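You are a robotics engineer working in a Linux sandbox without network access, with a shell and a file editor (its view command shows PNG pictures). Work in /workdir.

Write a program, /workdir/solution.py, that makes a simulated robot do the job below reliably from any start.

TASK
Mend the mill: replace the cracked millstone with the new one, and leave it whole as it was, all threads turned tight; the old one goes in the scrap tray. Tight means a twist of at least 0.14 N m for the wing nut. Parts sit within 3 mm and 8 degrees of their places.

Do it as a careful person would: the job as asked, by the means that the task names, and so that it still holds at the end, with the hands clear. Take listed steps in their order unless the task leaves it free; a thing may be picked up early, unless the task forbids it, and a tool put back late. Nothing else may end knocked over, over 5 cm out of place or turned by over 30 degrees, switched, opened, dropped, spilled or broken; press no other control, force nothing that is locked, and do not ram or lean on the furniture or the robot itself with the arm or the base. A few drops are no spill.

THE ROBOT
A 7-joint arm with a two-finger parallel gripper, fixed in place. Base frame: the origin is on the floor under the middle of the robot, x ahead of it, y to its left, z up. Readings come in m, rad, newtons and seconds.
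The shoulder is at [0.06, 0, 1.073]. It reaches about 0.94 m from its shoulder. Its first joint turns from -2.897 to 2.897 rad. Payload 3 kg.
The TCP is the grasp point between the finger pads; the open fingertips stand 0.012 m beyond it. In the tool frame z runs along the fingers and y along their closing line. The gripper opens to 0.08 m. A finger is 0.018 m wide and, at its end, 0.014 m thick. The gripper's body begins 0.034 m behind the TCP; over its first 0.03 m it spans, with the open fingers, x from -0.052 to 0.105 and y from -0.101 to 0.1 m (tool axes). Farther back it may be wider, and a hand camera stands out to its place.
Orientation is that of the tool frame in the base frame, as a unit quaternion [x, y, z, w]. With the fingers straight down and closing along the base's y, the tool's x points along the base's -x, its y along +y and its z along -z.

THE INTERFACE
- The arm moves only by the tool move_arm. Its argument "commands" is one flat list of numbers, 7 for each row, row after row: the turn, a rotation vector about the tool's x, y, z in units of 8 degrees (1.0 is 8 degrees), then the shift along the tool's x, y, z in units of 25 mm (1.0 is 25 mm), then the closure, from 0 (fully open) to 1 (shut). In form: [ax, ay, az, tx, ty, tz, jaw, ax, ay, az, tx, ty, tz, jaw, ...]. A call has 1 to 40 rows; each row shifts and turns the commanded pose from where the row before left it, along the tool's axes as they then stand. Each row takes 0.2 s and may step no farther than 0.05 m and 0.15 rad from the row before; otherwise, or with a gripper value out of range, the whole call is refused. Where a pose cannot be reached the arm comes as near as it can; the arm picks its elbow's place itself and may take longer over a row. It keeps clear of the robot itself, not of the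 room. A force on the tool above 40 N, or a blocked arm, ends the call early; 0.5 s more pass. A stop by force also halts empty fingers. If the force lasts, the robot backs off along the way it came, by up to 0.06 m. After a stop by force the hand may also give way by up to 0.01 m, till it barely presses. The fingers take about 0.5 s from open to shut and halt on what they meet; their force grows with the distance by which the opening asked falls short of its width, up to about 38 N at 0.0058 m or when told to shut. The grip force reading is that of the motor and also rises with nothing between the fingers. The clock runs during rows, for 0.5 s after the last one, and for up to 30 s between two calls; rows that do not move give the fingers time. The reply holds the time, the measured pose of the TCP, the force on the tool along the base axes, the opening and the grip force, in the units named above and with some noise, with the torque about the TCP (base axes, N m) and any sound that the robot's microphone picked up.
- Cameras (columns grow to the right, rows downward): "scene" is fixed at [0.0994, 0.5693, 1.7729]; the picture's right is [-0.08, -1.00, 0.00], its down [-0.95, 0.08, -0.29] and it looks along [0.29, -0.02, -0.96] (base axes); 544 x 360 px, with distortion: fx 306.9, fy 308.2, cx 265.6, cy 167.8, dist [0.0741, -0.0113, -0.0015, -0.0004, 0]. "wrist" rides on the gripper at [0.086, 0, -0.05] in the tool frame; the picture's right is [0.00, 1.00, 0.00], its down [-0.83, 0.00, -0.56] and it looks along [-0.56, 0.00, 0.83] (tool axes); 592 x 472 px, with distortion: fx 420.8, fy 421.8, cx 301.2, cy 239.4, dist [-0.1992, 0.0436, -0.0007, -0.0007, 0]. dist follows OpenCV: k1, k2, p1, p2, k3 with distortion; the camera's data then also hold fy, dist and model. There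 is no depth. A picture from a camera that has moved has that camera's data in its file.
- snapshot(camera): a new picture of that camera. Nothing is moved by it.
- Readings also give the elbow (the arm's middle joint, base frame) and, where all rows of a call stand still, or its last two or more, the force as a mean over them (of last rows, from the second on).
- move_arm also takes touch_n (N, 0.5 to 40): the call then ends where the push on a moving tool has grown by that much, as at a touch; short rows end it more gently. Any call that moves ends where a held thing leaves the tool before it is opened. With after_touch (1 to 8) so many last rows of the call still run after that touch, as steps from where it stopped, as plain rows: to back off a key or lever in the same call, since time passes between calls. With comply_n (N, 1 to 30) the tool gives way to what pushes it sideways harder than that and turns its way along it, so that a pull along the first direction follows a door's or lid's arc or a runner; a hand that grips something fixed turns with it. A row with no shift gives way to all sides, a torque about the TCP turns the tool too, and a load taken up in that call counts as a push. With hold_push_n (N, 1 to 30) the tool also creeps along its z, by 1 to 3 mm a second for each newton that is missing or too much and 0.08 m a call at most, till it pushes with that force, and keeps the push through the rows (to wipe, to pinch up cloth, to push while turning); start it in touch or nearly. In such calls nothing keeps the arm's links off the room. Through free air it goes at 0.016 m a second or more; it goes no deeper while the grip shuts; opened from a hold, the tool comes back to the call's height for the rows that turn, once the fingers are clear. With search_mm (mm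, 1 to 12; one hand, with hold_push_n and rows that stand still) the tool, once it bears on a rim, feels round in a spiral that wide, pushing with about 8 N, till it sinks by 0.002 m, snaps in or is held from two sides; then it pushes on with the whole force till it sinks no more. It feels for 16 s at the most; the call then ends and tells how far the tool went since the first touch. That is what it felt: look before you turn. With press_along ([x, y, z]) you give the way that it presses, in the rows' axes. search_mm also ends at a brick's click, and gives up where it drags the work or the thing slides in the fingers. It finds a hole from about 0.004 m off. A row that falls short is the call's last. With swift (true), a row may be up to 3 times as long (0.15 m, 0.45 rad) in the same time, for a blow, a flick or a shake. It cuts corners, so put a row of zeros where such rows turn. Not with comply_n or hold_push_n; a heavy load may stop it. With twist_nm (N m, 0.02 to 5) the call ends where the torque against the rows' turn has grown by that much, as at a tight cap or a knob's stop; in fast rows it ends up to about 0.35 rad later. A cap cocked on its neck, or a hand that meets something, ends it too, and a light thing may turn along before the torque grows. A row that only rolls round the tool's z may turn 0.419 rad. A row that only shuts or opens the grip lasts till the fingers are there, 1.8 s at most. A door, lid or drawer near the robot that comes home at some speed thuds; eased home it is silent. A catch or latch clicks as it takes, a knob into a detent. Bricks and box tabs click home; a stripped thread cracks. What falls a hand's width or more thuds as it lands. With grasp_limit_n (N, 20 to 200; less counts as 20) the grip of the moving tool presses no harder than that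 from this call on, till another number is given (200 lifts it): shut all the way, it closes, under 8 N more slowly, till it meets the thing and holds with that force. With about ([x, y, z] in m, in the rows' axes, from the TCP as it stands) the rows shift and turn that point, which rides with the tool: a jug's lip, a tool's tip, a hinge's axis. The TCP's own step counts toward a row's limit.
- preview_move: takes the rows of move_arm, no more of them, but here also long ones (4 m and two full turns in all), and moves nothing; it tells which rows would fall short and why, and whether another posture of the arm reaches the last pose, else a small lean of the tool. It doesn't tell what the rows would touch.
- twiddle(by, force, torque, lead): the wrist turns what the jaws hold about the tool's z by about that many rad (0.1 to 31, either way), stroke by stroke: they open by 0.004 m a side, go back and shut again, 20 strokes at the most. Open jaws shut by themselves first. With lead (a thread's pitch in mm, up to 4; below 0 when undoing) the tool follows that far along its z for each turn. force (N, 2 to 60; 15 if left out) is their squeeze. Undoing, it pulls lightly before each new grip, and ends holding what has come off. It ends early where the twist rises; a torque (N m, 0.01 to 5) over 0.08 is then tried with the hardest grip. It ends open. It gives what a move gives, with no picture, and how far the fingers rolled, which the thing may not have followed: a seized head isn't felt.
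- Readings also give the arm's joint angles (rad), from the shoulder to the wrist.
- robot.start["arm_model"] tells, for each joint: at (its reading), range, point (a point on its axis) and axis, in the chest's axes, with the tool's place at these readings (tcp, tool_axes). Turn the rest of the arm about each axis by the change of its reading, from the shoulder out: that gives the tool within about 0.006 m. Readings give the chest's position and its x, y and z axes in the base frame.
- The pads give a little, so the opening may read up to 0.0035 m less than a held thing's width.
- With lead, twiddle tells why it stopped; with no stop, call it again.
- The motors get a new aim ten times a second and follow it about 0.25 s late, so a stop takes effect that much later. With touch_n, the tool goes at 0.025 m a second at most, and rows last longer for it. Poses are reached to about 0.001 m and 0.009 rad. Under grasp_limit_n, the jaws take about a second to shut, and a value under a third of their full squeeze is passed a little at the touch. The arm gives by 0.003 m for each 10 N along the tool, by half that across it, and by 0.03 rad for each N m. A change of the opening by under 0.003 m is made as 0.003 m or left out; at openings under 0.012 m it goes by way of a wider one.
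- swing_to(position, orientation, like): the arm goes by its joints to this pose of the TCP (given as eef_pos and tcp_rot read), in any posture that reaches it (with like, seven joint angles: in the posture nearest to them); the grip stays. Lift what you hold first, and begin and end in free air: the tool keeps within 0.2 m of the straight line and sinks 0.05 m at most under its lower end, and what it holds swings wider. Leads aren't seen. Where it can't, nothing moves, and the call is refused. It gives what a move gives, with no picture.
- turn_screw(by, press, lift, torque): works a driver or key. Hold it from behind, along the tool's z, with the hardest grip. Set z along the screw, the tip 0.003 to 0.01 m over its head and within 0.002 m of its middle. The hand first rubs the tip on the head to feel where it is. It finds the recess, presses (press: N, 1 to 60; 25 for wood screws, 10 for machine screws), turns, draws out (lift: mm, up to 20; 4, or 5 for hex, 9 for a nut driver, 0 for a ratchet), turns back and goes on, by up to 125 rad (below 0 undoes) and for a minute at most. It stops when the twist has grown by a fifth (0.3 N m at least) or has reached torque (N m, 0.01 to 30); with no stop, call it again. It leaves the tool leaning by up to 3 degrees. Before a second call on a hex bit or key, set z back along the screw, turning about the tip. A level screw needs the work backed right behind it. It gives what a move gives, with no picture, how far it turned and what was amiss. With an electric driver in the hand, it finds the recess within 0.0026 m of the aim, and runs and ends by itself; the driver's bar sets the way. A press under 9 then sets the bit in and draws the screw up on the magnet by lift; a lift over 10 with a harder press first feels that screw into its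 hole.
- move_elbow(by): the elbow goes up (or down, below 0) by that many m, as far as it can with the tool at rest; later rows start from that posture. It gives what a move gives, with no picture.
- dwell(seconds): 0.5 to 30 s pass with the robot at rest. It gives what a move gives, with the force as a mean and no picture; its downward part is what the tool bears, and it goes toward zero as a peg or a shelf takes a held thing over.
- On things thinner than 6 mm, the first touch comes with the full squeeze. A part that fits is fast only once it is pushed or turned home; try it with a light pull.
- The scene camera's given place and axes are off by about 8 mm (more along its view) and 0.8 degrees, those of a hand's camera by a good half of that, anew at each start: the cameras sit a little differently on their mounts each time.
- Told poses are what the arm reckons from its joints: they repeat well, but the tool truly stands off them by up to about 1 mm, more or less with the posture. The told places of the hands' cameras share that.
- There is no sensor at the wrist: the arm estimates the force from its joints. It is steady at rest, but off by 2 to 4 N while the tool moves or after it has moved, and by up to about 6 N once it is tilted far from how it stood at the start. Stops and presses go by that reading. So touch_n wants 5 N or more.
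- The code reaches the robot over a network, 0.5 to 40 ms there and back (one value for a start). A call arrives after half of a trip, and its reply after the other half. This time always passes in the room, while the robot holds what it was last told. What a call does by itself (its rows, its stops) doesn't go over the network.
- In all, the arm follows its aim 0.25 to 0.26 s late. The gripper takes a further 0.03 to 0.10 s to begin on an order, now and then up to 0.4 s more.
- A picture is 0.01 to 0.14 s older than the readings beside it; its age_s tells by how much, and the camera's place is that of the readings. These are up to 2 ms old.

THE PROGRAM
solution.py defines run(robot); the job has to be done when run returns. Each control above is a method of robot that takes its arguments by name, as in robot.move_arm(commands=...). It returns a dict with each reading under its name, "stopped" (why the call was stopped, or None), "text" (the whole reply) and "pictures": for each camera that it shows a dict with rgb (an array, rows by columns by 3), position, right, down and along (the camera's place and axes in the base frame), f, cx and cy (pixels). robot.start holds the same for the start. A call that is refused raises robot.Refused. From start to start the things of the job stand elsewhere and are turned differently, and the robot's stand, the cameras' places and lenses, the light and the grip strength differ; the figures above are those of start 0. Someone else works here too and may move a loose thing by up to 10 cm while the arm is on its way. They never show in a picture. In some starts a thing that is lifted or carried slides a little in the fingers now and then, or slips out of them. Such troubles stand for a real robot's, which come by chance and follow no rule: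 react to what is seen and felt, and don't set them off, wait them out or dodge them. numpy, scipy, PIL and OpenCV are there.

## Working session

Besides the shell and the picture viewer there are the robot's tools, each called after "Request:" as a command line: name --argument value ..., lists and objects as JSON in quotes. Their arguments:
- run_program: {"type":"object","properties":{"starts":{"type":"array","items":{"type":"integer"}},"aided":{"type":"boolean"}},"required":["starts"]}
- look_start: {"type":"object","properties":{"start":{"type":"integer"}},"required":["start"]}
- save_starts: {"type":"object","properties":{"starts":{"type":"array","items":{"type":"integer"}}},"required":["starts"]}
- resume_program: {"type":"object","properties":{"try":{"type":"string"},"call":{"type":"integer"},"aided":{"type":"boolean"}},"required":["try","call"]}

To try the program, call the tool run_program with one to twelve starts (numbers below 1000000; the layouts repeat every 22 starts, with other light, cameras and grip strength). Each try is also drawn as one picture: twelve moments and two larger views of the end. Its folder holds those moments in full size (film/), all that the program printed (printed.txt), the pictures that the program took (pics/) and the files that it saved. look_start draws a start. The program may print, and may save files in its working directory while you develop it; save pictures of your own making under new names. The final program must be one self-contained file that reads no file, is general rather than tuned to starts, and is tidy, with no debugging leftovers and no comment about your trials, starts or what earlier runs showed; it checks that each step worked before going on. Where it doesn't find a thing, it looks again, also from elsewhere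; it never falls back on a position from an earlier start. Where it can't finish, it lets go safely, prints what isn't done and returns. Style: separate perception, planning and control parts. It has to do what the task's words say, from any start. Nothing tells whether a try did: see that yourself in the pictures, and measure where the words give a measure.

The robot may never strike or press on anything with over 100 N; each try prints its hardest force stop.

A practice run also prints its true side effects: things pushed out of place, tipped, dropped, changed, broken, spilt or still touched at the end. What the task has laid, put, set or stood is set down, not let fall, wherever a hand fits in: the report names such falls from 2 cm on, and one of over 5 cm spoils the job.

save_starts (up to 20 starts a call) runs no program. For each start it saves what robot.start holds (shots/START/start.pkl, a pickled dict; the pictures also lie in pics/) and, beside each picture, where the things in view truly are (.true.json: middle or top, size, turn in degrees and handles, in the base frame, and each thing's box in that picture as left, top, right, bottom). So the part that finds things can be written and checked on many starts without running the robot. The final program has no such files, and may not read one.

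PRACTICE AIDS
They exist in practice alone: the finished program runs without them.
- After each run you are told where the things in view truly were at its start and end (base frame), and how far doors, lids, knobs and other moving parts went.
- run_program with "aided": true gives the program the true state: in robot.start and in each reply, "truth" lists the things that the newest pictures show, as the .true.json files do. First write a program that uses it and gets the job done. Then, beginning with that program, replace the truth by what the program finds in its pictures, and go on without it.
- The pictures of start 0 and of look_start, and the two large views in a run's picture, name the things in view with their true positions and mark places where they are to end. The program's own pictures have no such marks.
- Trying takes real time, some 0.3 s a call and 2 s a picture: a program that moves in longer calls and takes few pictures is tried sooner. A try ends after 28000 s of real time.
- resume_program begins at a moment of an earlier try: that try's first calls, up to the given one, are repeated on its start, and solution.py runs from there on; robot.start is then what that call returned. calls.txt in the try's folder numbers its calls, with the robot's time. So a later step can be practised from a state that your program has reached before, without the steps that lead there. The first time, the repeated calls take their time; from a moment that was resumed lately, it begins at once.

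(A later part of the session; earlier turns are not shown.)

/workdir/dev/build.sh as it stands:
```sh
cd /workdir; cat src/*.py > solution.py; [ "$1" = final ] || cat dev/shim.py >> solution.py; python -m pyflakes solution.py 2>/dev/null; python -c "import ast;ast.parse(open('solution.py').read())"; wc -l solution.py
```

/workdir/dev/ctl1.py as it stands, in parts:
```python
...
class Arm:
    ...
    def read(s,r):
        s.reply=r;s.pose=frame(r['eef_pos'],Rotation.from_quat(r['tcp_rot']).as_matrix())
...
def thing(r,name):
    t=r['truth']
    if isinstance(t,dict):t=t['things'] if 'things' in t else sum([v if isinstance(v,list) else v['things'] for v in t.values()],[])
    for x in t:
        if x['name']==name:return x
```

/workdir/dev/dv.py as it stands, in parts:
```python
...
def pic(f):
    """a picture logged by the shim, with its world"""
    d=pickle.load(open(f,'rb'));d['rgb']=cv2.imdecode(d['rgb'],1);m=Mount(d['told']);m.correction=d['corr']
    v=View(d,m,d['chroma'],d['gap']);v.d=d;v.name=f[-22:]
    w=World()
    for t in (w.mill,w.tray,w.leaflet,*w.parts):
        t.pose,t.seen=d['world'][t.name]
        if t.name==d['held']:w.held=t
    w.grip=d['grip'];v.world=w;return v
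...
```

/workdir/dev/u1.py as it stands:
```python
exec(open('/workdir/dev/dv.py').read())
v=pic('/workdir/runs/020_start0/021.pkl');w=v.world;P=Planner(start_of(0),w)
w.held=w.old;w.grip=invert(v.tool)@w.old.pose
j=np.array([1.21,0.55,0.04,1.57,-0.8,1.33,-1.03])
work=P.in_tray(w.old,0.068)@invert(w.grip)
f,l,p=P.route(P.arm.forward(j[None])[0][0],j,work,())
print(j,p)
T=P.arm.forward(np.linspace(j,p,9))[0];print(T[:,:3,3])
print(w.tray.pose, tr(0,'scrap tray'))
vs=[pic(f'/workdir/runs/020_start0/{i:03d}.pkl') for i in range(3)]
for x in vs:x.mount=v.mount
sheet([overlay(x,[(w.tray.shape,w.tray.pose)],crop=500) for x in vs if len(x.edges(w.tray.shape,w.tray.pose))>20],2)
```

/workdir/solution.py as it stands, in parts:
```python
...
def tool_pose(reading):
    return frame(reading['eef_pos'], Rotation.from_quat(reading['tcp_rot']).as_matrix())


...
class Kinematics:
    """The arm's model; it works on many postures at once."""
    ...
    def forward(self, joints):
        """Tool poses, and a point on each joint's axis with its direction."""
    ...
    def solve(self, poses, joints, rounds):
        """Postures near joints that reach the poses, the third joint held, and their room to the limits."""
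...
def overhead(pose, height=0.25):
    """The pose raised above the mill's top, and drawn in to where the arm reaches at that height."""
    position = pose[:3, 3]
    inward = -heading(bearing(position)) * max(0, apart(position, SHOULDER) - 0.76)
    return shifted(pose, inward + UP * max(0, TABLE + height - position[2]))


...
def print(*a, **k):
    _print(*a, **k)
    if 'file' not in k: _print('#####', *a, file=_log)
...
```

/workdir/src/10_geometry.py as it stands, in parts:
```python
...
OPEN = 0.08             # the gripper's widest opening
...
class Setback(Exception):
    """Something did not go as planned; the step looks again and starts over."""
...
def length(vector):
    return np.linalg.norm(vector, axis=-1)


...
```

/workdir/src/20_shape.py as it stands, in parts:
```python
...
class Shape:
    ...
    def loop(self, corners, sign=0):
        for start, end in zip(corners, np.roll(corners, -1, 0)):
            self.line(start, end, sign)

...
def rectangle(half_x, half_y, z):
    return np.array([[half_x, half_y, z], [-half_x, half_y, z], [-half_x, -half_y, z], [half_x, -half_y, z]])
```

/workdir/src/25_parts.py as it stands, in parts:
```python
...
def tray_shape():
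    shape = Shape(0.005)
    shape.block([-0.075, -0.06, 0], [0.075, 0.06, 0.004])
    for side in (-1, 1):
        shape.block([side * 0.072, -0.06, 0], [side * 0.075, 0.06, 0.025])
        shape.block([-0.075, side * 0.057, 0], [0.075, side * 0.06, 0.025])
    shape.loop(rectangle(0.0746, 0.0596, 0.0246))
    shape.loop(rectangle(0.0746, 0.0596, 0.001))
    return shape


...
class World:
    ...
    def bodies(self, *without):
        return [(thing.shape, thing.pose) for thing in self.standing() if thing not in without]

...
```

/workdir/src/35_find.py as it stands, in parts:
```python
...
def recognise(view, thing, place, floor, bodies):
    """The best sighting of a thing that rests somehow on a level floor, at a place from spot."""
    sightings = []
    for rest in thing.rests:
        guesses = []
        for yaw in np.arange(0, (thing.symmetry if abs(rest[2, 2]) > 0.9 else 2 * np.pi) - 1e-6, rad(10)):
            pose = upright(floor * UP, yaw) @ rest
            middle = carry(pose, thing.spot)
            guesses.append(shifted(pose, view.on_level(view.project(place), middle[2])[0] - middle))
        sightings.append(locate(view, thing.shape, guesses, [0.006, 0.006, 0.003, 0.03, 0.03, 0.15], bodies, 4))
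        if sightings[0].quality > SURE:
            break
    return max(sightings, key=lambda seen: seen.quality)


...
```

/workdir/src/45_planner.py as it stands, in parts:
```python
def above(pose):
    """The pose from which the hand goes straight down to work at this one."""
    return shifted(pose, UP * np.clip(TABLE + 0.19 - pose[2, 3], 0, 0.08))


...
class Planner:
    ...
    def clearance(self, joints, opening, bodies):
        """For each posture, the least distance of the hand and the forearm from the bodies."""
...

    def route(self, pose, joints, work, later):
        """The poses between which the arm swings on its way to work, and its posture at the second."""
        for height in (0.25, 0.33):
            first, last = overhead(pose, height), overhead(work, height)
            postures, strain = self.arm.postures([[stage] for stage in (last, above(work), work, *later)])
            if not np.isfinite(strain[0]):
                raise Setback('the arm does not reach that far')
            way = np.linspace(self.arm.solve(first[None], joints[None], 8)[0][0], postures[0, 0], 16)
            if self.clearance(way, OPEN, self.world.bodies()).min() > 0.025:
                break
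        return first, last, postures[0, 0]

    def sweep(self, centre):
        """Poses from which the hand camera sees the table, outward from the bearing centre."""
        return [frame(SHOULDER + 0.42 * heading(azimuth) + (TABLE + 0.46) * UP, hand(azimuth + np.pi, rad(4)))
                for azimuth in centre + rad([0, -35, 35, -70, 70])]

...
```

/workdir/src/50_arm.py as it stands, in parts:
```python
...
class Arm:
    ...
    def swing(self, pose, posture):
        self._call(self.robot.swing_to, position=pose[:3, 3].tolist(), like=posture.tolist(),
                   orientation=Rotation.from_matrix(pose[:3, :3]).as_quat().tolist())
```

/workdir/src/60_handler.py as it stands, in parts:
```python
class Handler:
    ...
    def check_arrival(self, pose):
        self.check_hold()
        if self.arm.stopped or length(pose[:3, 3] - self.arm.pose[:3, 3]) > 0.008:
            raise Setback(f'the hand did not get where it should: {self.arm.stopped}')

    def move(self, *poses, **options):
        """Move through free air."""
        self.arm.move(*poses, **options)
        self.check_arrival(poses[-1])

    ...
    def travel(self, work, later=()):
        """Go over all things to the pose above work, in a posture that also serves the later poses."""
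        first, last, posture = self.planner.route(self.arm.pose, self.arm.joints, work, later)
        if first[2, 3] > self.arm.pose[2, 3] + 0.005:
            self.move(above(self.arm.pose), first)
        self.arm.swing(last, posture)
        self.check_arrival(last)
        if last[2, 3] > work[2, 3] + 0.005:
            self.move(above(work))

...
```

View /workdir/dev/a.png

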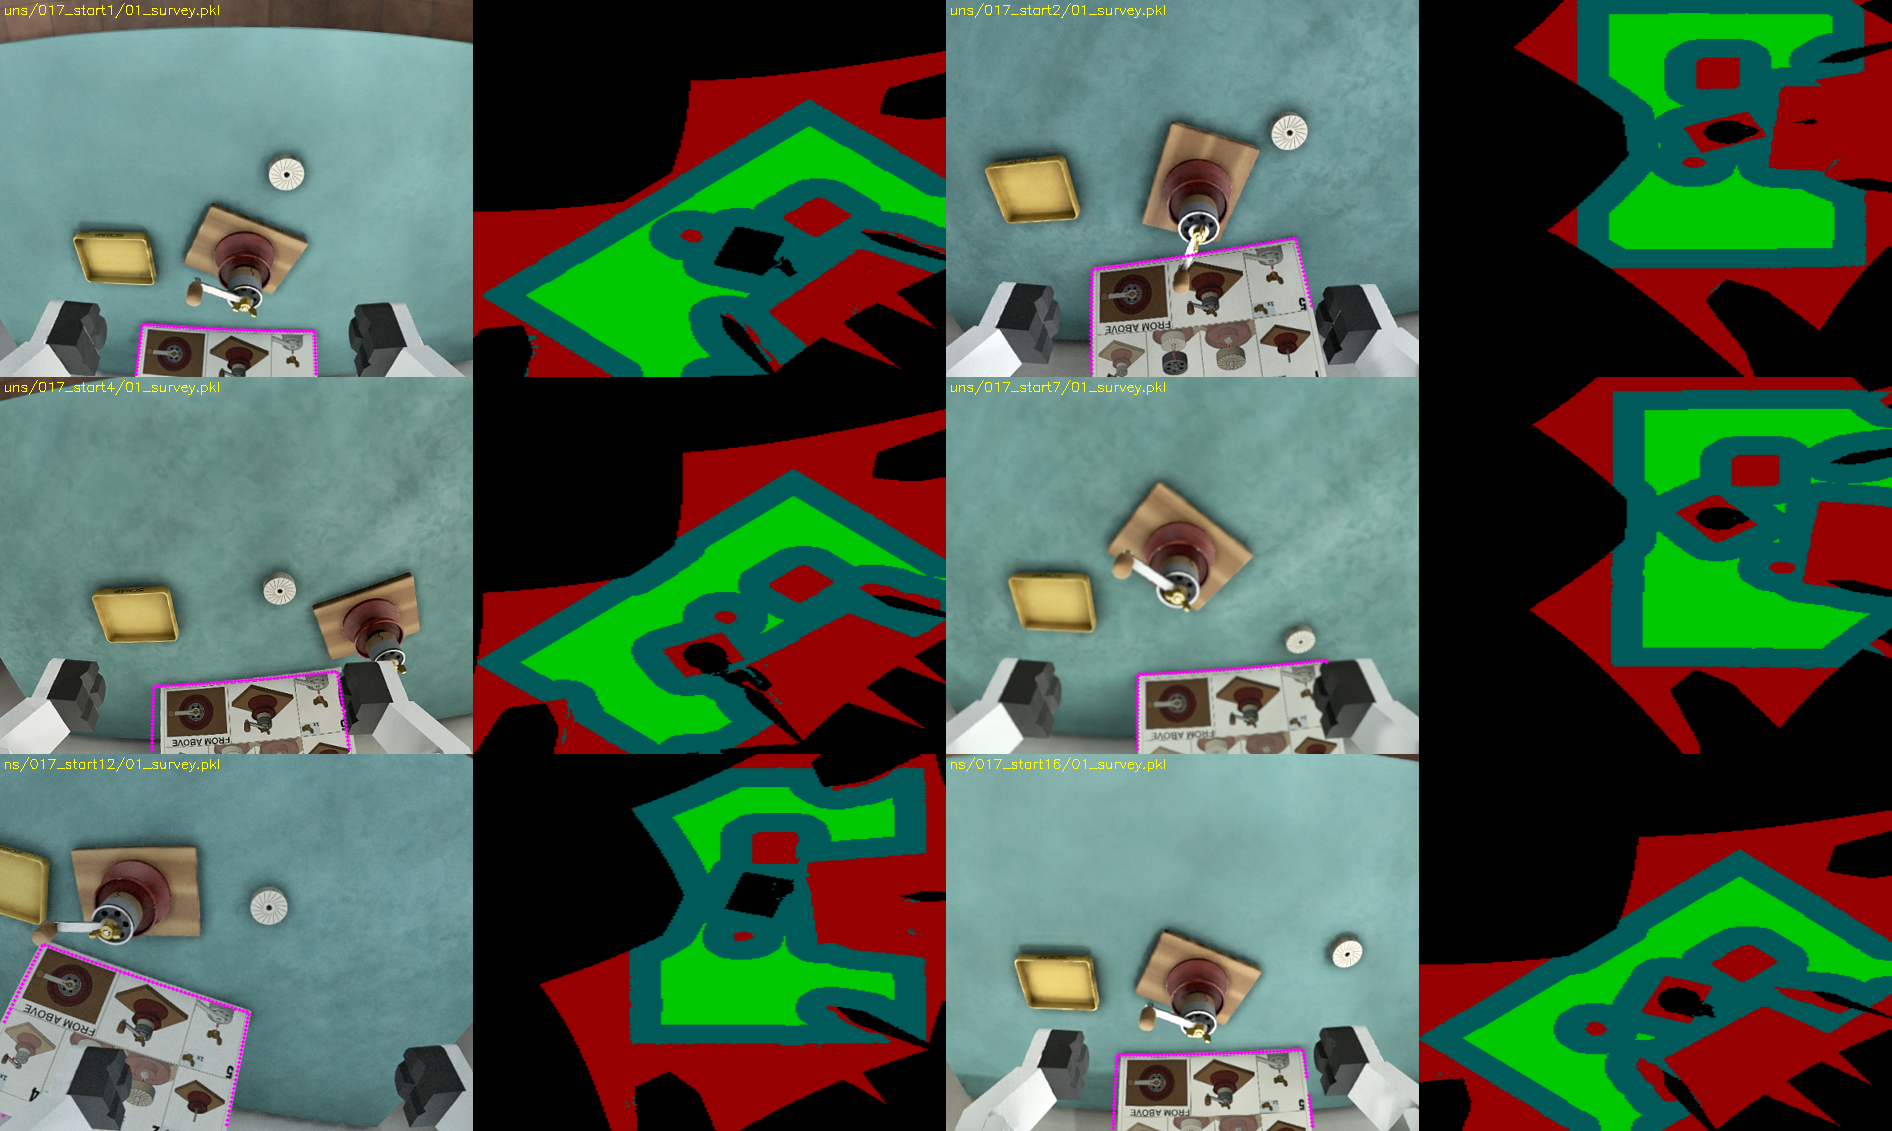

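```bash
cd /workdir && sed -i "s/v=View(d,m,d\['chroma'\],d\['gap'\])/d['chroma']=commonest_chroma(d['rgb']) if d['chroma'] is None else d['chroma'];v=View(d,m,d['chroma'],d['gap'])/" dev/dv.py && OMP_NUM_THREADS=1 python dev/u1.py | tail -1; sed -n 150,162p runs/020_start0/calls.txt | cut -c1-250
cat src/*.py > solution.py; cat >> solution.py <<'EOF'

def run(robot):
    st = robot.start
    print(list(st.keys()))
    K = Kinematics(st) if 'arm_model' in st else None
    j0 = np.array(st['joint angles']); p0 = tool_pose(st)
    goal = np.array([0.5204, 0.4695, 0., 1.7438, 0.7922, 0.6724, 1.6939])
    def sw(pose, like, tag):
        try:
            r = robot.swing_to(position=pose[:3, 3].tolist(), orientation=Rotation.from_matrix(pose[:3, :3]).as_quat().tolist(), like=like.tolist())
            print(tag, 'ok', np.round(r['joint angles'], 2), r['time_s'], r['text'][:150]); return True
        except robot.Refused as e:
            print(tag, 'refused', e); return False
    T = K.forward(goal[None])[0][0]
    if sw(T, goal, 'direct'): sw(p0, j0, 'back')
    mid = (j0 + goal) / 2
    M = overhead(K.forward(mid[None])[0][0]); mj = K.solve(M[None], mid[None], 12)[0][0]
    sw(M, mj, 'via'); sw(T, goal, 'then goal')
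    sw(p0, j0, 'direct back')
    robot.snapshot(camera='scene')
EOF
```

```text
 [ 0.      0.      0.      1.    ]] {'name': 'scrap tray', 'top': [0.679, 0.41, 0.744], 'size': [0.144, 0.114], 'yaw': -45.0, 'centre': [0.679, 0.41, 0.744]}
150 239.4 s move_arm
151 244.1 s move_arm
152 244.1 s snapshot
153 245.1 s move_arm
154 246.6 s move_arm
155 251.3 s move_arm
156 252.8 s move_arm
157 256.4 s swing_to
158 258.3 s move_arm
159 258.3 s snapshot
160 259.1 s move_arm
161 263.8 s move_arm
162 264.8 s move_arm
```

View /workdir/dev/a.png

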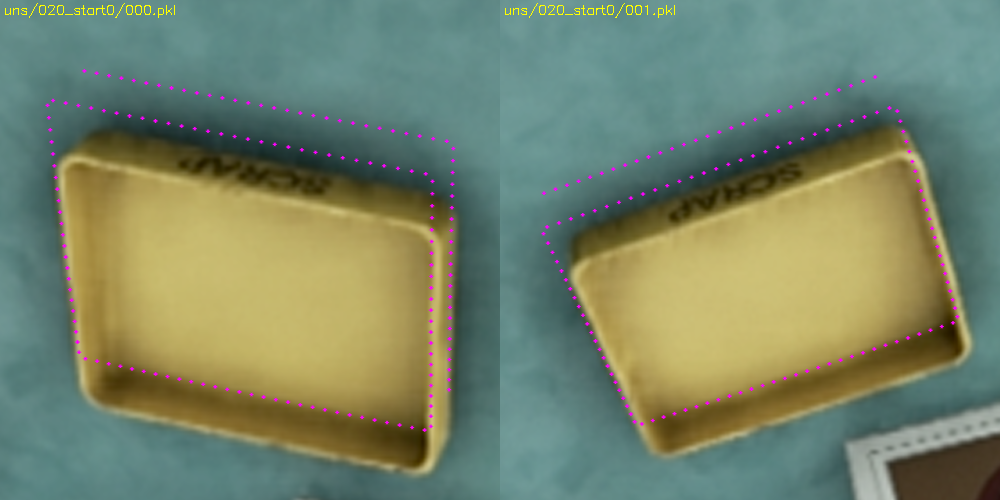

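Request:
resume_program --try "020_start0" --call 156

```text
start 0: the program ran to its end; ended at 258 s after 5 calls; force stops 0; side effects: quern worn is still touched; picture: runs/021_start0/film.png
truly, at the start (base frame, m): seed mill foot middle [0.405, 0.573, 0.815], turned -33.0 degrees; new millstone middle [0.168, 0.645, 0.75], turned 131.0 degrees; runner stone middle [0.405, 0.573, 0.856], turned -33.0 degrees; mill crank middle [0.44, 0.55, 0.887], turned -33.0 degrees; wing nut middle [0.405, 0.573, 0.888], turned -33.0 degrees; cracked millstone middle [0.405, 0.573, 0.832], turned -33.0 degrees; scrap tray top [0.679, 0.41, 0.744], turned -45.0 degrees
truly, at the end (base frame, m): seed mill foot middle [0.405, 0.572, 0.815], turned -33.0 degrees; new millstone middle [0.168, 0.645, 0.75], turned 131.0 degrees; runner stone middle [0.173, 0.462, 0.754], turned -14.0 degrees; mill crank middle [0.507, 0.346, 0.764], turned -46.0 degrees; wing nut middle [0.318, 0.425, 0.752], turned 17.0 degrees; cracked millstone middle [0.666, 0.395, 0.986], turned 81.0 degrees; scrap tray top [0.679, 0.41, 0.744], turned -45.0 degrees; scrap tray middle [0.679, 0.41, 0.752], turned -45.0 degrees; seed mill leaflet middle [0.69, 0.714, 0.873], turned -51.0 degrees
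['stopped', 'text', 'time_s', 'eef_pos', 'tcp_rot', 'wrist_force', 'moment', 'finger_gap', 'finger_force', 'joint angles', 'elbow', "joints allow a turn about the tool's z of", 'chest position', 'chest axes', 'pictures', 'arm_model']
direct refused it found no way there; nothing moved
via ok [ 0.88  0.47 -0.01  1.62  0.01  1.08  0.32] 255.5 time_s: 255.5
eef_pos: [0.4923, 0.5148, 0.9895]
tcp_rot: [-0.268, 0.963, -0.006, -0.014]
wrist_force: [0.0, 0.2, -0.5]
moment: [-0.08, 0.03, -0.01]
fi
then goal ok [ 0.54  0.47 -0.03  1.74  0.81  0.69  1.68] 258.2 time_s: 258.2
eef_pos: [0.6657, 0.3955, 0.9898]
tcp_rot: [0.729, 0.614, 0.228, -0.196]
wrist_force: [0.0, 0.6, -1.3]
moment: [-0.29, -0.09, 0.06]
fing
direct back refused it found no way there; nothing moved
```

```bash
cd /workdir && ls runs/016_start0 runs/017_start1 | head -60; cat dev/t9.py | head -40
```

```text
runs/016_start0:
00_survey.pkl
00_survey.png
01_scene.pkl
01_scene.png
02_vert.pkl
02_vert.png
03_vert.pkl
03_vert.png
04_vert.pkl
04_vert.png
05_lean.pkl
05_lean.png
06_lean.pkl
06_lean.png
07_new.pkl
07_new.png
calls.txt
film
film.png
pics
printed.txt
solution.py
start.pkl

runs/017_start1:
00_survey.pkl
00_survey.png
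01_survey.pkl
01_survey.png
02_survey.pkl
02_survey.png
calls.txt
film
film.png
pics
printed.txt
solution.py
exec(open('/workdir/dev/dv.py').read())
st=pickle.load(open('shots/0/start.pkl','rb'));k=Kinematics(st)
Y=np.arange(10,370,15)
for lean in (0,45,-45):
  print('lean',lean,'      ',''.join('%5d'%y for y in Y))
  for r,z in ((0.42,0.757),(0.49,0.835),(0.6,0.835),(0.7,0.835),(0.8,0.835),(0.8,0.89),(0.6,0.757),(0.83,0.757),(0.9,0.757)):
    P=np.array([frame([.06+r,0,z],hand(rad(y),rad(lean))) for y in Y]);U=P.copy();U[:,2,3]+=0.08
    t=time.time();q,s=k.postures(U,P)
    print('%.2f %.3f %.2f'%(r,z,time.time()-t),''.join('    x' if x==np.inf else '%5.2f'%x for x in s))
```

```bash
cd /workdir && python - <<'EOF'
import re
def sub(f,a,b):
    s=open(f).read();assert s.count(a)==1,(f,a,s.count(a));open(f,'w').write(s.replace(a,b))
sub('src/25_parts.py',"""    shape.loop(rectangle(0.0746, 0.0596, 0.0246))
""","""    shape.loop(rectangle(0.0746, 0.0596, 0.0246), 1)
    shape.loop(rectangle(0.0722, 0.0572, 0.0249), -1)
""")
sub('src/35_find.py',"""    sightings = []
    for rest""","""    sightings, off = [], 0.004 + 0.06 * np.sqrt(thing.area)
    for rest""")
sub('src/35_find.py',"[0.006, 0.006, 0.003, 0.03, 0.03, 0.15]","[off, off, 0.001, 0.01, 0.01, 0.15]")
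s=open('src/45_planner.py').read()
a=s.index('    def route(');b=s.index('    def sweep(')
s=s[:a]+'''    def legs(self, start, goal, height):
        """Postures up to the goal, between which the joints can go straight without the tool sagging or straying."""
        way = np.linspace(start, goal, 9)
        tools = self.arm.forward(way)[0]
        off = tools[:, :3, 3] - np.linspace(tools[0, :3, 3], tools[-1, :3, 3], 9)
        if off[:, 2].min() < -0.02 or length(off).max() > 0.12:
            middle, room = self.arm.solve(overhead(tools[4], height)[None], way[4:5], 12)
            if room[0] > 0 and np.abs(goal - start).max() > 0.5:
                return self.legs(start, middle[0], height) + self.legs(middle[0], goal, height)
        return [goal]

    def route(self, pose, joints, work, later):
        """The way to work: the pose to which the tool rises, and the poses and postures to which it then swings."""
        for height in (0.25, 0.33):
            first, last = overhead(pose, height), overhead(work, height)
            postures, strain = self.arm.postures([[stage] for stage in (last, above(work), work, *later)])
            if not np.isfinite(strain[0]):
                raise Setback('the arm does not reach that far')
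            start = self.arm.solve(first[None], joints[None], 8)[0][0]
            stops = self.legs(start, postures[0, 0], height)
            way = np.vstack([np.linspace(*leg, 12) for leg in zip([start, *stops], stops)])
            if self.clearance(way, OPEN, self.world.bodies()).min() > 0.025:
                break
        return first, list(zip([*self.arm.forward(np.array(stops))[0][:-1], last], stops))

'''+s[b:]
open('src/45_planner.py','w').write(s)
sub('src/60_handler.py',"""        first, last, posture = self.planner.route(self.arm.pose, self.arm.joints, work, later)
        if first[2, 3] > self.arm.pose[2, 3] + 0.005:
            self.move(above(self.arm.pose), first)
        self.arm.swing(last, posture)
        self.check_arrival(last)
        if last[2, 3] > work[2, 3] + 0.005:
""","""        first, swings = self.planner.route(self.arm.pose, self.arm.joints, work, later)
        if first[2, 3] > self.arm.pose[2, 3] + 0.005:
            self.move(above(self.arm.pose), first)
        for pose, posture in swings:
            self.arm.swing(pose, posture)
            self.check_arrival(pose)
        if self.arm.pose[2, 3] > work[2, 3] + 0.005:
""")
EOF
bash dev/build.sh
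```

```text
1546 solution.py
```

Request:
run_program --starts '[0,1,2,3]' --aided true

```text
start 0: the program ran to its end; ended at 414 s after 269 calls; force stops 0; side effects: none; picture: runs/022_start0/film.png
truly, at the start (base frame, m): seed mill foot middle [0.405, 0.573, 0.815], turned -33.0 degrees; new millstone middle [0.168, 0.645, 0.75], turned 131.0 degrees; runner stone middle [0.405, 0.573, 0.856], turned -33.0 degrees; mill crank middle [0.44, 0.55, 0.887], turned -33.0 degrees; wing nut middle [0.405, 0.573, 0.888], turned -33.0 degrees; cracked millstone middle [0.405, 0.573, 0.832], turned -33.0 degrees; scrap tray top [0.679, 0.41, 0.744], turned -45.0 degrees
truly, at the end (base frame, m): seed mill foot middle [0.405, 0.573, 0.815], turned -33.0 degrees; new millstone middle [0.404, 0.573, 0.832], turned 88.0 degrees; runner stone middle [0.404, 0.573, 0.856], turned -28.0 degrees; mill crank middle [0.446, 0.557, 0.883], turned -22.0 degrees; wing nut middle [0.289, 0.514, 0.749], turned 108.0 degrees; cracked millstone middle [0.676, 0.409, 0.754], turned 98.0 degrees; scrap tray top [0.679, 0.41, 0.744], turned -45.0 degrees
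fit the new stone: the new stone slipped out of the fingers
screw the wing nut tight: the wing nut slipped out of the fingers
screw the wing nut tight: the hand cannot get at the wing nut
screw the wing nut tight: the hand cannot get at the wing nut
screw the wing nut tight: the hand cannot get at the wing nut
screw the wing nut tight: the hand cannot get at the wing nut
screw the wing nut tight: the hand cannot get at the wing nut
Not done: screw the wing nut tight; draw the hand back

start 1: the program ran to its end; ended at 289 s after 179 calls; force stops 0; side effects: none; picture: runs/022_start1/film.png
truly, at the start (base frame, m): seed mill foot middle [0.588, 0.545, 0.815], turned -70.0 degrees; new millstone middle [0.417, 0.471, 0.75], turned 19.0 degrees; runner stone middle [0.588, 0.545, 0.856], turned -70.0 degrees; mill crank middle [0.603, 0.506, 0.887], turned -70.0 degrees; wing nut middle [0.588, 0.545, 0.888], turned -70.0 degrees; cracked millstone middle [0.588, 0.545, 0.832], turned -70.0 degrees; scrap tray top [0.785, 0.375, 0.744], turned -45.0 degrees
truly, at the end (base frame, m): seed mill foot middle [0.588, 0.546, 0.815], turned -70.0 degrees; new millstone middle [0.417, 0.471, 0.75], turned 19.0 degrees; runner stone middle [0.245, 0.462, 0.754], turned -47.0 degrees; mill crank middle [0.33, 0.602, 0.764], turned -13.0 degrees; wing nut middle [0.535, 0.317, 0.752], turned 172.0 degrees; cracked millstone middle [0.643, 0.209, 0.75], turned -95.0 degrees; scrap tray top [0.785, 0.375, 0.744], turned -45.0 degrees
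put the cracked stone in the scrap tray: the robot refused a move: it found no way there; nothing moved
put the cracked stone in the scrap tray: the robot refused a move: it found no way there; nothing moved
put the cracked stone in the scrap tray: the robot refused a move: it found no way there; nothing moved
put the cracked stone in the scrap tray: the robot refused a move: it found no way there; nothing moved
put the cracked stone in the scrap tray: the robot refused a move: it found no way there; nothing moved
put the cracked stone in the scrap tray: the robot refused a move: it found no way there; nothing moved
Not done: put the cracked stone in the scrap tray; fit the new stone; fit the runner; fit the crank; screw the wing nut tight; draw the hand back

start 2: the program ran to its end; ended at 357 s after 221 calls; force stops 0; side effects: none; picture: runs/022_start2/film.png
truly, at the start (base frame, m): seed mill foot middle [0.691, -0.045, 0.815], turned -23.0 degrees; new millstone middle [0.6, 0.109, 0.75], turned 90.0 degrees; runner stone middle [0.691, -0.045, 0.856], turned -23.0 degrees; mill crank middle [0.73, -0.061, 0.887], turned -23.0 degrees; wing nut middle [0.691, -0.045, 0.888], turned -23.0 degrees; cracked millstone middle [0.691, -0.045, 0.832], turned -23.0 degrees; scrap tray top [0.67, -0.34, 0.744], turned -90.0 degrees
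truly, at the end (base frame, m): seed mill foot middle [0.691, -0.045, 0.815], turned -23.0 degrees; new millstone middle [0.6, 0.109, 0.75], turned 90.0 degrees; runner stone middle [0.497, -0.151, 0.754], turned -45.0 degrees; mill crank middle [0.725, 0.106, 0.764], turned 23.0 degrees; wing nut middle [0.641, -0.186, 0.752], turned 90.0 degrees; cracked millstone middle [0.69, -0.045, 0.832], turned -22.0 degrees; scrap tray top [0.67, -0.34, 0.744], turned -90.0 degrees
take off the runner: the runner meets something above its place
take off the runner: the runner meets something above its place
take off the runner: the runner meets something above its place
take off the runner: the runner meets something above its place
take off the runner: the runner meets something above its place
take off the runner: the runner meets something above its place
set down the runner: the runner meets something above its place
set down the runner: the runner meets something above its place
set down the runner: the runner meets something above its place
set down the runner: the runner meets something above its place
set down the runner: the runner slipped out of the fingers
Not done: take off the runner; put the cracked stone in the scrap tray; fit the new stone; fit the runner; fit the crank; screw the wing nut tight; draw the hand back

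start 3: the program ran to its end; ended at 280 s after 175 calls; force stops 0; side effects: none; picture: runs/022_start3/film.png
truly, at the start (base frame, m): seed mill foot middle [0.5, 0.505, 0.815], turned 19.0 degrees; new millstone middle [0.226, 0.505, 0.75], turned -65.0 degrees; runner stone middle [0.5, 0.505, 0.856], turned 19.0 degrees; mill crank middle [0.54, 0.518, 0.887], turned 19.0 degrees; wing nut middle [0.5, 0.505, 0.888], turned 19.0 degrees; cracked millstone middle [0.5, 0.505, 0.832], turned 19.0 degrees; scrap tray top [0.679, 0.339, 0.744], turned -45.0 degrees
truly, at the end (base frame, m): seed mill foot middle [0.5, 0.505, 0.815], turned 19.0 degrees; new millstone middle [0.226, 0.505, 0.75], turned -65.0 degrees; runner stone middle [0.32, 0.353, 0.754], turned 26.0 degrees; mill crank middle [0.327, 0.65, 0.764], turned 42.0 degrees; wing nut middle [0.498, 0.319, 0.752], turned 174.0 degrees; cracked millstone middle [0.679, 0.341, 0.754], turned -170.0 degrees; scrap tray top [0.679, 0.339, 0.744], turned -45.0 degrees
fit the new stone: the robot refused a move: it found no way there; nothing moved
fit the new stone: the robot refused a move: it found no way there; nothing moved
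fit the new stone: the robot refused a move: it found no way there; nothing moved
fit the new stone: the robot refused a move: it found no way there; nothing moved
fit the new stone: the robot refused a move: it found no way there; nothing moved
fit the new stone: the robot refused a move: it found no way there; nothing moved
Not done: fit the new stone; fit the runner; fit the crank; screw the wing nut tight; draw the hand back
```

```bash
cd /workdir; awk '/===== fit the new stone/,0' runs/022_start0/log.txt | cut -c1-230
```

```text
===== fit the new stone
c166 t272.5 move_7 p[677.8 411.1 989.9] g67.7 F[-1, 0, -1] Mz-0.01 q3 0.02 q7 1.61  
c167 t275.0 swing p[415.2 569.9 989.7] g67.7 F[1, 0, 0] Mz0.19 [0.97, 0.42, 0.08, 1.72, -0.16, 0.94, 0.23]  
c168 t277.6 swing p[166.2 642.1 989.3] g67.7 F[-1, 1, 1] Mz0.14 [1.51, 0.36, 0.05, 1.9, -1.02, 0.97, -1.15]  
c169 t279.5 move_7 p[168.3 643.3 837.6] g67.7 F[-2, 1, 2] Mz0.30 q3 -0.02 q7 -0.89  
c170 t280.4 move_1 p[168.2 643.1 837.2] g79.9 F[-2, 1, 1] Mz0.35 q3 -0.02 q7 -0.89  
c171 pic 024
      SEE new stone q0.98 [168.1 645.2 740.2] yaw[11.9] tilt[0.4] ERR [0.1 0.2 0.2] yaw [0.9] truetilt 0  
c172 t281.4 move_1 p[168.3 645.5 836.2] g79.9 F[-2, 0, 2] Mz0.33 q3 -0.01 q7 -0.90  
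c173 t285.9 move_20{'touch_n': 10} p[167.7 645.8 757.1] g79.9 F[-1, 0, 2] Mz0.24 q3 -0.03 q7 -0.80  
c174 pic 025
      SEE new stone q1.00 [167.8 644.9 739.2] yaw[12.0] tilt[0.2] ERR [-0.2 -0.1 -0.8] yaw [1.0] truetilt 0  
c175 t287.0 move_1{'touch_n': 10} p[167.5 644.9 755.2] g79.9 F[-1, 0, 2] Mz0.34 q3 -0.03 q7 -0.79  
c176 t288.4 move_1 p[167.5 644.9 755.2] g59.4 F[-1, 1, 2] Mz0.33 q3 -0.03 q7 -0.79  
c177 t290.0 move_11 p[167.4 644.5 832.3] g0.0 F[0, 1, 0] Mz0.18 q3 0.01 q7 -0.90 stopped in row 4: the held thing left the tool; the commanded pose is now the measured one 
c178 t291.1 move_1 p[167.4 644.5 832.3] g79.9 F[-1, 1, 0] Mz0.28 q3 0.01 q7 -0.90  
##### fit the new stone: the new stone slipped out of the fingers
c179 t293.3 move_8 p[167.1 643.9 990.3] g79.9 F[-1, 0, 0] Mz0.15 q3 0.08 q7 -1.15  
c180 t294.8 swing p[167.2 644.6 1040.4] g79.9 F[0, 0, 0] Mz0.22 [1.45, 0.3, 0.03, 1.79, -0.42, 1.0, -1.62]  
c181 pic 026
      SEE new stone q0.98 [168.0 643.9 741.5] yaw[12.0] tilt[0.4] ERR [0.1 -0.1 1.5] yaw [1.0] truetilt 0  
c182 t296.8 swing p[168.5 643.3 990.0] g79.9 F[-1, 0, 2] Mz0.18 [1.53, 0.36, 0.03, 1.89, -1.0, 0.97, -1.16]  
c183 t298.7 move_7 p[167.5 644.1 837.4] g79.9 F[-1, 0, 1] Mz0.31 q3 0.01 q7 -0.92  
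c184 t299.4 move_1 p[167.6 643.8 837.3] g79.9 F[-1, 0, 1] Mz0.29 q3 0.01 q7 -0.92  
c185 pic 027
      SEE new stone q0.98 [168.0 643.5 740.5] yaw[11.9] tilt[0.3] ERR [0.0 -0.5 0.5] yaw [0.9] truetilt 0  
c186 t300.4 move_1 p[167.6 643.4 836.6] g79.9 F[-1, 0, 2] Mz0.25 q3 0.01 q7 -0.90  
c187 t305.1 move_21{'touch_n': 10} p[167.1 644.0 756.1] g79.9 F[-1, 1, 1] Mz0.17 q3 -0.04 q7 -0.80  
c188 pic 028
      SEE new stone q1.00 [168.0 643.4 739.3] yaw[11.9] tilt[0.3] ERR [0.1 -0.6 -0.7] yaw [0.9] truetilt 0  
c189 t306.1 move_1{'touch_n': 10} p[168.4 643.0 755.1] g79.9 F[-2, 1, 1] Mz0.09 q3 -0.04 q7 -0.81  
c190 t307.5 move_1 p[168.1 643.0 754.9] g59.4 F[-1, 1, 1] Mz0.14 q3 -0.04 q7 -0.81  
c191 t310.5 move_11 p[168.1 643.1 990.7] g59.4 F[0, 0, -1] Mz0.28 q3 0.07 q7 -1.16  
c192 t311.7 swing p[404.7 572.6 989.9] g59.4 F[0, 1, 0] Mz0.07 [1.21, 0.56, 0.02, 1.56, -0.79, 1.34, -1.03]  
c193 t312.8 move_3 p[404.2 572.2 917.5] g59.4 F[-1, 1, 2] Mz0.00 q3 0.02 q7 -0.94  
c194 pic 029
      SEE new stone q1.00 [403.9 571.7 901.9] yaw[-32.8] tilt[0.3] ERR [-1.1 -0.2 -1.1] yaw [0.2] truetilt 0 slip [0.3 0.5 -0.2] [-0.3 0.0 0.1] 
      SEE mill q0.90 [404.1 572.4 739.3] yaw[-32.7] tilt[0.0] ERR [-0.9 -0.6 -0.7] yaw [0.3] truetilt 0  
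c195 t314.2 move_3{'touch_n': 10} p[402.1 573.4 908.4] g59.4 F[0, 0, 1] Mz0.23 q3 0.02 q7 -0.93  
c196 t314.9 move_1{'touch_n': 10} p[402.2 573.3 909.2] g59.4 F[0, 0, 1] Mz0.22 q3 0.02 q7 -0.93  
c197 t319.3 move_19{'touch_n': 10} p[403.9 572.7 836.9] g59.4 F[-1, 0, 4] Mz0.25 q3 0.01 q7 -0.86  
c198 pic 030
      SEE new stone q1.00 [403.8 572.2 821.1] yaw[-32.3] tilt[0.4] ERR [-0.1 -0.9 -0.9] yaw [0.7] truetilt 0 slip [0.3 0.6 0.0] [-0.4 -0.2 0.0] 
c199 t320.3 move_1 p[403.7 572.8 835.8] g79.9 F[-1, 0, 1] Mz0.28 q3 0.01 q7 -0.86  
c200 t321.6 move_4 p[403.5 572.4 916.2] g79.9 F[-1, 0, 2] Mz0.12 q3 0.03 q7 -0.94  
c201 pic 031
      SEE new stone q0.98 [403.7 571.9 822.5] yaw[-32.3] tilt[0.0] ERR [-0.3 -1.1 0.5] yaw [0.7] truetilt 0  
===== fit the runner
c202 t323.5 move_4 p[402.6 572.7 989.4] g79.9 F[0, 0, 1] Mz0.07 q3 0.04 q7 -1.02  
c203 t325.4 swing p[171.2 461.3 989.9] g79.9 F[-1, 0, 1] Mz0.31 [1.49, 0.03, 0.09, 2.32, -0.83, 1.2, -0.83]  
c204 t327.3 move_7 p[171.6 460.4 835.0] g79.9 F[-1, 0, 1] Mz-0.05 q3 0.03 q7 -0.56  
c205 t328.1 move_1 p[171.6 460.2 835.3] g79.9 F[-1, 0, 1] Mz-0.04 q3 0.03 q7 -0.56  
c206 pic 032
      SEE runner q0.95 [171.3 461.5 739.4] yaw[-14.4] tilt[0.1] ERR [-0.7 -0.5 -0.6] yaw [0.6] truetilt 0  
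c207 t329.0 move_1 p[170.5 461.8 835.7] g79.9 F[-1, 0, 0] Mz0.27 q3 0.03 q7 -0.56  
c208 t333.7 move_21{'touch_n': 10} p[171.5 461.7 755.4] g79.9 F[-1, 0, 2] Mz0.31 q3 0.01 q7 -0.42  
c209 pic 033
      SEE runner q0.68 [171.5 461.1 739.6] yaw[-14.4] tilt[0.1] ERR [-0.5 -0.8 -0.4] yaw [0.6] truetilt 0  
c210 t334.7 move_1{'touch_n': 10} p[171.4 461.6 755.5] g79.9 F[-1, 0, 2] Mz0.30 q3 0.01 q7 -0.42  
c211 t336.1 move_1 p[171.6 461.3 755.6] g56.1 F[-1, 0, 2] Mz0.26 q3 0.01 q7 -0.42  
c212 t339.0 move_11 p[170.8 462.1 989.6] g56.1 F[-1, 1, -1] Mz0.21 q3 0.12 q7 -0.84  
c213 t340.9 swing p[404.3 572.1 990.0] g56.1 F[-1, 0, 0] Mz0.48 [1.2, 0.55, 0.03, 1.58, -0.8, 1.32, -1.02]  
c214 t342.0 move_3 p[404.4 572.5 930.2] g56.1 F[0, 0, 1] Mz0.28 q3 0.02 q7 -0.95  
c215 pic 034
      SEE runner q0.68 [404.5 571.5 914.4] yaw[-32.6] tilt[0.6] ERR [-0.6 -0.4 -0.6] yaw [0.4] truetilt 0 slip [0.7 0.9 0.4] [-0.7 1.1 -0.1] 
      SEE mill q0.85 [404.2 572.2 739.3] yaw[-32.6] tilt[0.0] ERR [-0.8 -0.8 -0.7] yaw [0.4] truetilt 0  
c216 t344.0 move_6{'touch_n': 10} p[402.8 573.1 909.0] g56.1 F[-1, 1, 0] Mz0.32 q3 0.03 q7 -0.93  
c217 t344.7 move_1{'touch_n': 10} p[402.8 573.1 909.4] g56.1 F[-1, 1, 0] Mz0.32 q3 0.03 q7 -0.93  
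c218 t348.0 move_14{'touch_n': 10} p[403.9 573.3 857.4] g56.1 F[1, 0, 6] Mz0.25 q3 0.02 q7 -0.87  
c219 pic 035
      SEE runner q0.71 [404.3 572.2 841.6] yaw[-32.8] tilt[1.3] ERR [-0.0 -0.7 -0.4] yaw [0.2] truetilt 1 slip [1.1 1.0 0.7] [-0.6 2.3 -0.1] 
c220 t349.5 move_1 p[403.9 573.3 857.4] g79.9 F[-2, 0, 3] Mz0.23 q3 0.02 q7 -0.87  
c221 t350.6 move_3 p[403.2 572.6 927.7] g79.9 F[-1, 1, 0] Mz0.00 q3 0.04 q7 -0.95  
c222 pic 036
      SEE runner q0.99 [403.9 572.4 841.1] yaw[-32.8] tilt[0.0] ERR [-0.1 -0.6 -0.9] yaw [0.2] truetilt 0  
===== fit the crank
c223 t352.2 move_4 p[402.5 573.0 989.7] g79.9 F[-1, 0, 0] Mz0.25 q3 0.06 q7 -1.02  
c224 t356.2 swing p[474.0 342.0 990.3] g79.9 F[0, 0, 0] Mz-0.05 [0.95, 0.07, -0.26, 2.21, 0.02, 0.87, 1.43]  
c225 t358.2 move_7 p[473.0 343.6 833.3] g79.9 F[0, 1, 0] Mz-0.03 q3 -0.27 q7 1.30  
c226 t359.3 move_1 p[472.9 343.4 833.1] g36.3 F[0, 1, 0] Mz0.04 q3 -0.27 q7 1.30  
c227 pic 037
      SEE crank q0.89 [439.2 374.5 739.0] yaw[-43.3] tilt[0.2] ERR [-0.6 -1.0 -1.1] yaw [0.7] truetilt 0  
c228 t360.3 move_1 p[473.0 342.3 832.8] g36.3 F[0, 1, 0] Mz0.14 q3 -0.27 q7 1.30  
c229 t364.8 move_20{'touch_n': 10} p[473.9 342.7 753.2] g36.3 F[0, 0, 1] Mz0.24 q3 -0.18 q7 1.23  
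c230 pic 038
      SEE crank q0.70 [439.4 374.9 738.8] yaw[-43.4] tilt[0.2] ERR [-0.4 -0.7 -1.4] yaw [0.6] truetilt 0  
c231 t365.8 move_1{'touch_n': 10} p[473.8 342.3 753.3] g36.3 F[0, 0, 1] Mz0.15 q3 -0.18 q7 1.22  
c232 t366.7 move_1 p[473.4 342.4 753.2] g12.9 F[0, 1, 1] Mz0.15 q3 -0.18 q7 1.23  
c233 t369.6 move_11 p[471.8 340.7 989.9] g12.9 F[0, 0, 0] Mz0.10 q3 -0.31 q7 1.42  
c234 t371.2 swing p[443.6 546.7 989.6] g12.9 F[-1, 0, 0] Mz0.11 [0.96, 0.43, 0.0, 1.69, 0.0, 1.02, 1.53]  
c235 t372.3 move_3 p[443.5 546.4 930.5] g12.9 F[0, 1, 0] Mz0.16 q3 0.01 q7 1.53  
c236 pic 039
      SEE crank q0.84 [403.3 571.7 917.8] yaw[-32.7] tilt[2.0] ERR [-0.2 -0.2 -1.7] yaw [0.3] truetilt 2 slip [0.6 -0.4 -1.8] [0.1 2.1 0.1] 
      SEE mill q0.90 [404.3 572.3 739.2] yaw[-32.6] tilt[0.0] ERR [-0.7 -0.7 -0.8] yaw [0.4] truetilt 0  
c237 t374.3 move_6{'touch_n': 10} p[444.6 547.3 907.9] g12.9 F[0, 1, 0] Mz0.18 q3 -0.01 q7 1.56  
c238 t375.0 move_1{'touch_n': 10} p[444.7 547.0 908.6] g12.9 F[0, 2, 0] Mz0.08 q3 -0.01 q7 1.57  
c239 t377.3 move_9{'touch_n': 10} p[445.1 547.4 880.2] g12.9 F[0, -2, 8] Mz0.34 q3 -0.00 q7 1.55  
c240 pic 040
      SEE crank q0.83 [404.6 572.6 868.6] yaw[-32.6] tilt[3.0] ERR [-0.3 -0.3 -1.6] yaw [-0.6] truetilt 3 slip [0.9 -0.6 -4.0] [0.5 4.3 -0.0] 
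c241 t378.4 move_2{'touch_n': 10} p[443.2 546.8 882.2] g12.9 F[0, 0, 0] Mz0.11 q3 -0.04 q7 1.61  
c242 t379.3 move_2{'touch_n': 10} p[443.1 545.6 886.0] g12.9 F[0, 0, 0] Mz0.05 q3 -0.04 q7 1.65  
c243 t380.0 move_1{'touch_n': 10} p[443.2 544.6 886.5] g12.9 F[0, 1, 0] Mz-0.01 q3 -0.04 q7 1.65  
c244 t381.5 move_3{'touch_n': 10} p[443.3 545.5 882.0] g12.9 F[-1, 0, 1] Mz0.02 q3 -0.04 q7 1.64 stopped in row 3: the force on the tool changed by as much as was asked; the commanded pose now lies on the row's line, as far along 
c245 pic 041
      SEE crank q0.86 [405.1 572.5 868.6] yaw[-35.8] tilt[0.9] ERR [0.1 -0.9 -2.0] yaw [-0.8] truetilt 0 slip [0.6 -0.3 -4.4] [0.5 4.8 0.3] 
c246 t382.6 move_2{'touch_n': 10} p[443.1 544.3 886.0] g12.9 F[0, 0, 0] Mz0.14 q3 -0.05 q7 1.66  
c247 t383.5 move_2{'touch_n': 10} p[446.3 549.6 886.8] g12.9 F[0, -1, -1] Mz0.05 q3 -0.03 q7 1.56  
c248 t384.2 move_1{'touch_n': 10} p[445.2 549.4 886.4] g12.9 F[0, -1, 0] Mz0.23 q3 -0.03 q7 1.55  
c249 t385.3 move_3{'touch_n': 10} p[446.0 549.1 876.5] g12.9 F[0, 1, 1] Mz0.09 q3 -0.02 q7 1.55  
c250 pic 042
      SEE crank q0.91 [404.8 571.7 862.6] yaw[-29.5] tilt[0.4] ERR [-0.1 -0.9 -1.4] yaw [-0.5] truetilt 0 slip [0.9 -0.7 -4.5] [0.5 4.7 0.2] 
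c251 t386.4 move_1 p[445.9 549.4 876.0] g36.0 F[0, 1, 0] Mz-0.01 q3 -0.02 q7 1.55  
c252 t387.5 move_3 p[445.8 549.2 930.3] g36.0 F[0, 0, 0] Mz0.13 q3 -0.02 q7 1.54  
c253 pic 043
      SEE crank q0.78 [403.3 572.5 865.7] yaw[-21.6] tilt[11.7] ERR [-0.2 -0.7 -2.1] yaw [0.4] truetilt 10  
===== screw the wing nut tight
c254 t389.5 move_4 p[445.6 550.3 989.3] g36.0 F[0, 0, -1] Mz0.02 q3 -0.01 q7 1.53  
c255 t391.3 swing p[317.4 425.9 989.7] g36.0 F[-1, 0, 0] Mz0.06 [0.69, -0.04, 0.34, 2.35, 0.02, 0.84, 0.71]  
c256 t393.2 move_7 p[318.9 426.3 834.1] g36.0 F[-1, 1, 0] Mz0.03 q3 0.34 q7 0.89  
c257 t394.1 move_1 p[318.8 426.3 834.3] g52.1 F[-1, 1, 0] Mz0.03 q3 0.34 q7 0.89  
c258 pic 044
      SEE wing nut q0.92 [317.4 425.9 739.4] yaw[16.8] tilt[0.2] ERR [-0.7 -0.1 -0.4] yaw [-0.2] truetilt 0  
c259 t395.1 move_1 p[317.5 425.9 835.4] g52.1 F[-1, 1, 0] Mz0.19 q3 0.34 q7 0.91  
c260 t399.8 move_21{'touch_n': 10} p[317.6 426.2 752.6] g52.1 F[-1, 0, 0] Mz0.18 q3 0.20 q7 1.02  
c261 pic 045
      SEE wing nut q0.81 [317.2 425.8 738.8] yaw[17.2] tilt[0.3] ERR [-0.8 -0.1 -1.0] yaw [0.2] truetilt 0  
c262 t400.8 move_1{'touch_n': 10} p[317.6 426.0 753.9] g52.1 F[-1, 1, 0] Mz0.07 q3 0.22 q7 1.00  
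c263 t401.7 move_1 p[317.4 425.5 754.0] g17.2 F[0, 1, -1] Mz0.02 q3 0.22 q7 0.99  
c264 t403.8 move_11 p[317.0 425.8 931.8] g0.0 F[-1, 0, 0] Mz0.02 q3 0.43 q7 0.76 stopped in row 9: the held thing left the tool; the commanded pose is now the measured one thud
c265 t404.9 move_1 p[317.1 425.5 931.7] g52.1 F[0, 0, 0] Mz0.23 q3 0.43 q7 0.75  
##### screw the wing nut tight: the wing nut slipped out of the fingers
c266 t406.2 move_4 p[316.9 425.4 990.4] g52.1 F[-1, 0, 0] Mz0.05 q3 0.43 q7 0.70  
c267 t410.0 swing p[316.8 426.1 1039.6] g52.1 F[0, 1, 0] Mz0.05 [1.06, -0.15, 0.06, 2.36, -0.43, 0.89, -1.56]  
c268 pic 046
      SEE wing nut q0.61 [276.8 512.5 752.4] yaw[102.6] tilt[110.0] ERR [-1.0 0.9 -0.8] yaw [-5.4] truetilt 90  
##### screw the wing nut tight: the hand cannot get at the wing nut
##### screw the wing nut tight: the hand cannot get at the wing nut
##### screw the wing nut tight: the hand cannot get at the wing nut
##### screw the wing nut tight: the hand cannot get at the wing nut
##### screw the wing nut tight: the hand cannot get at the wing nut
===== draw the hand back
c269 t413.7 swing p[276.7 359.5 1200.1] g52.1 F[0, 0, 0] Mz0.08 [0.99, -0.4, 0.03, 2.14, 0.01, 1.47, -0.02]  
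##### Not done: screw the wing nut tight; draw the hand back
```

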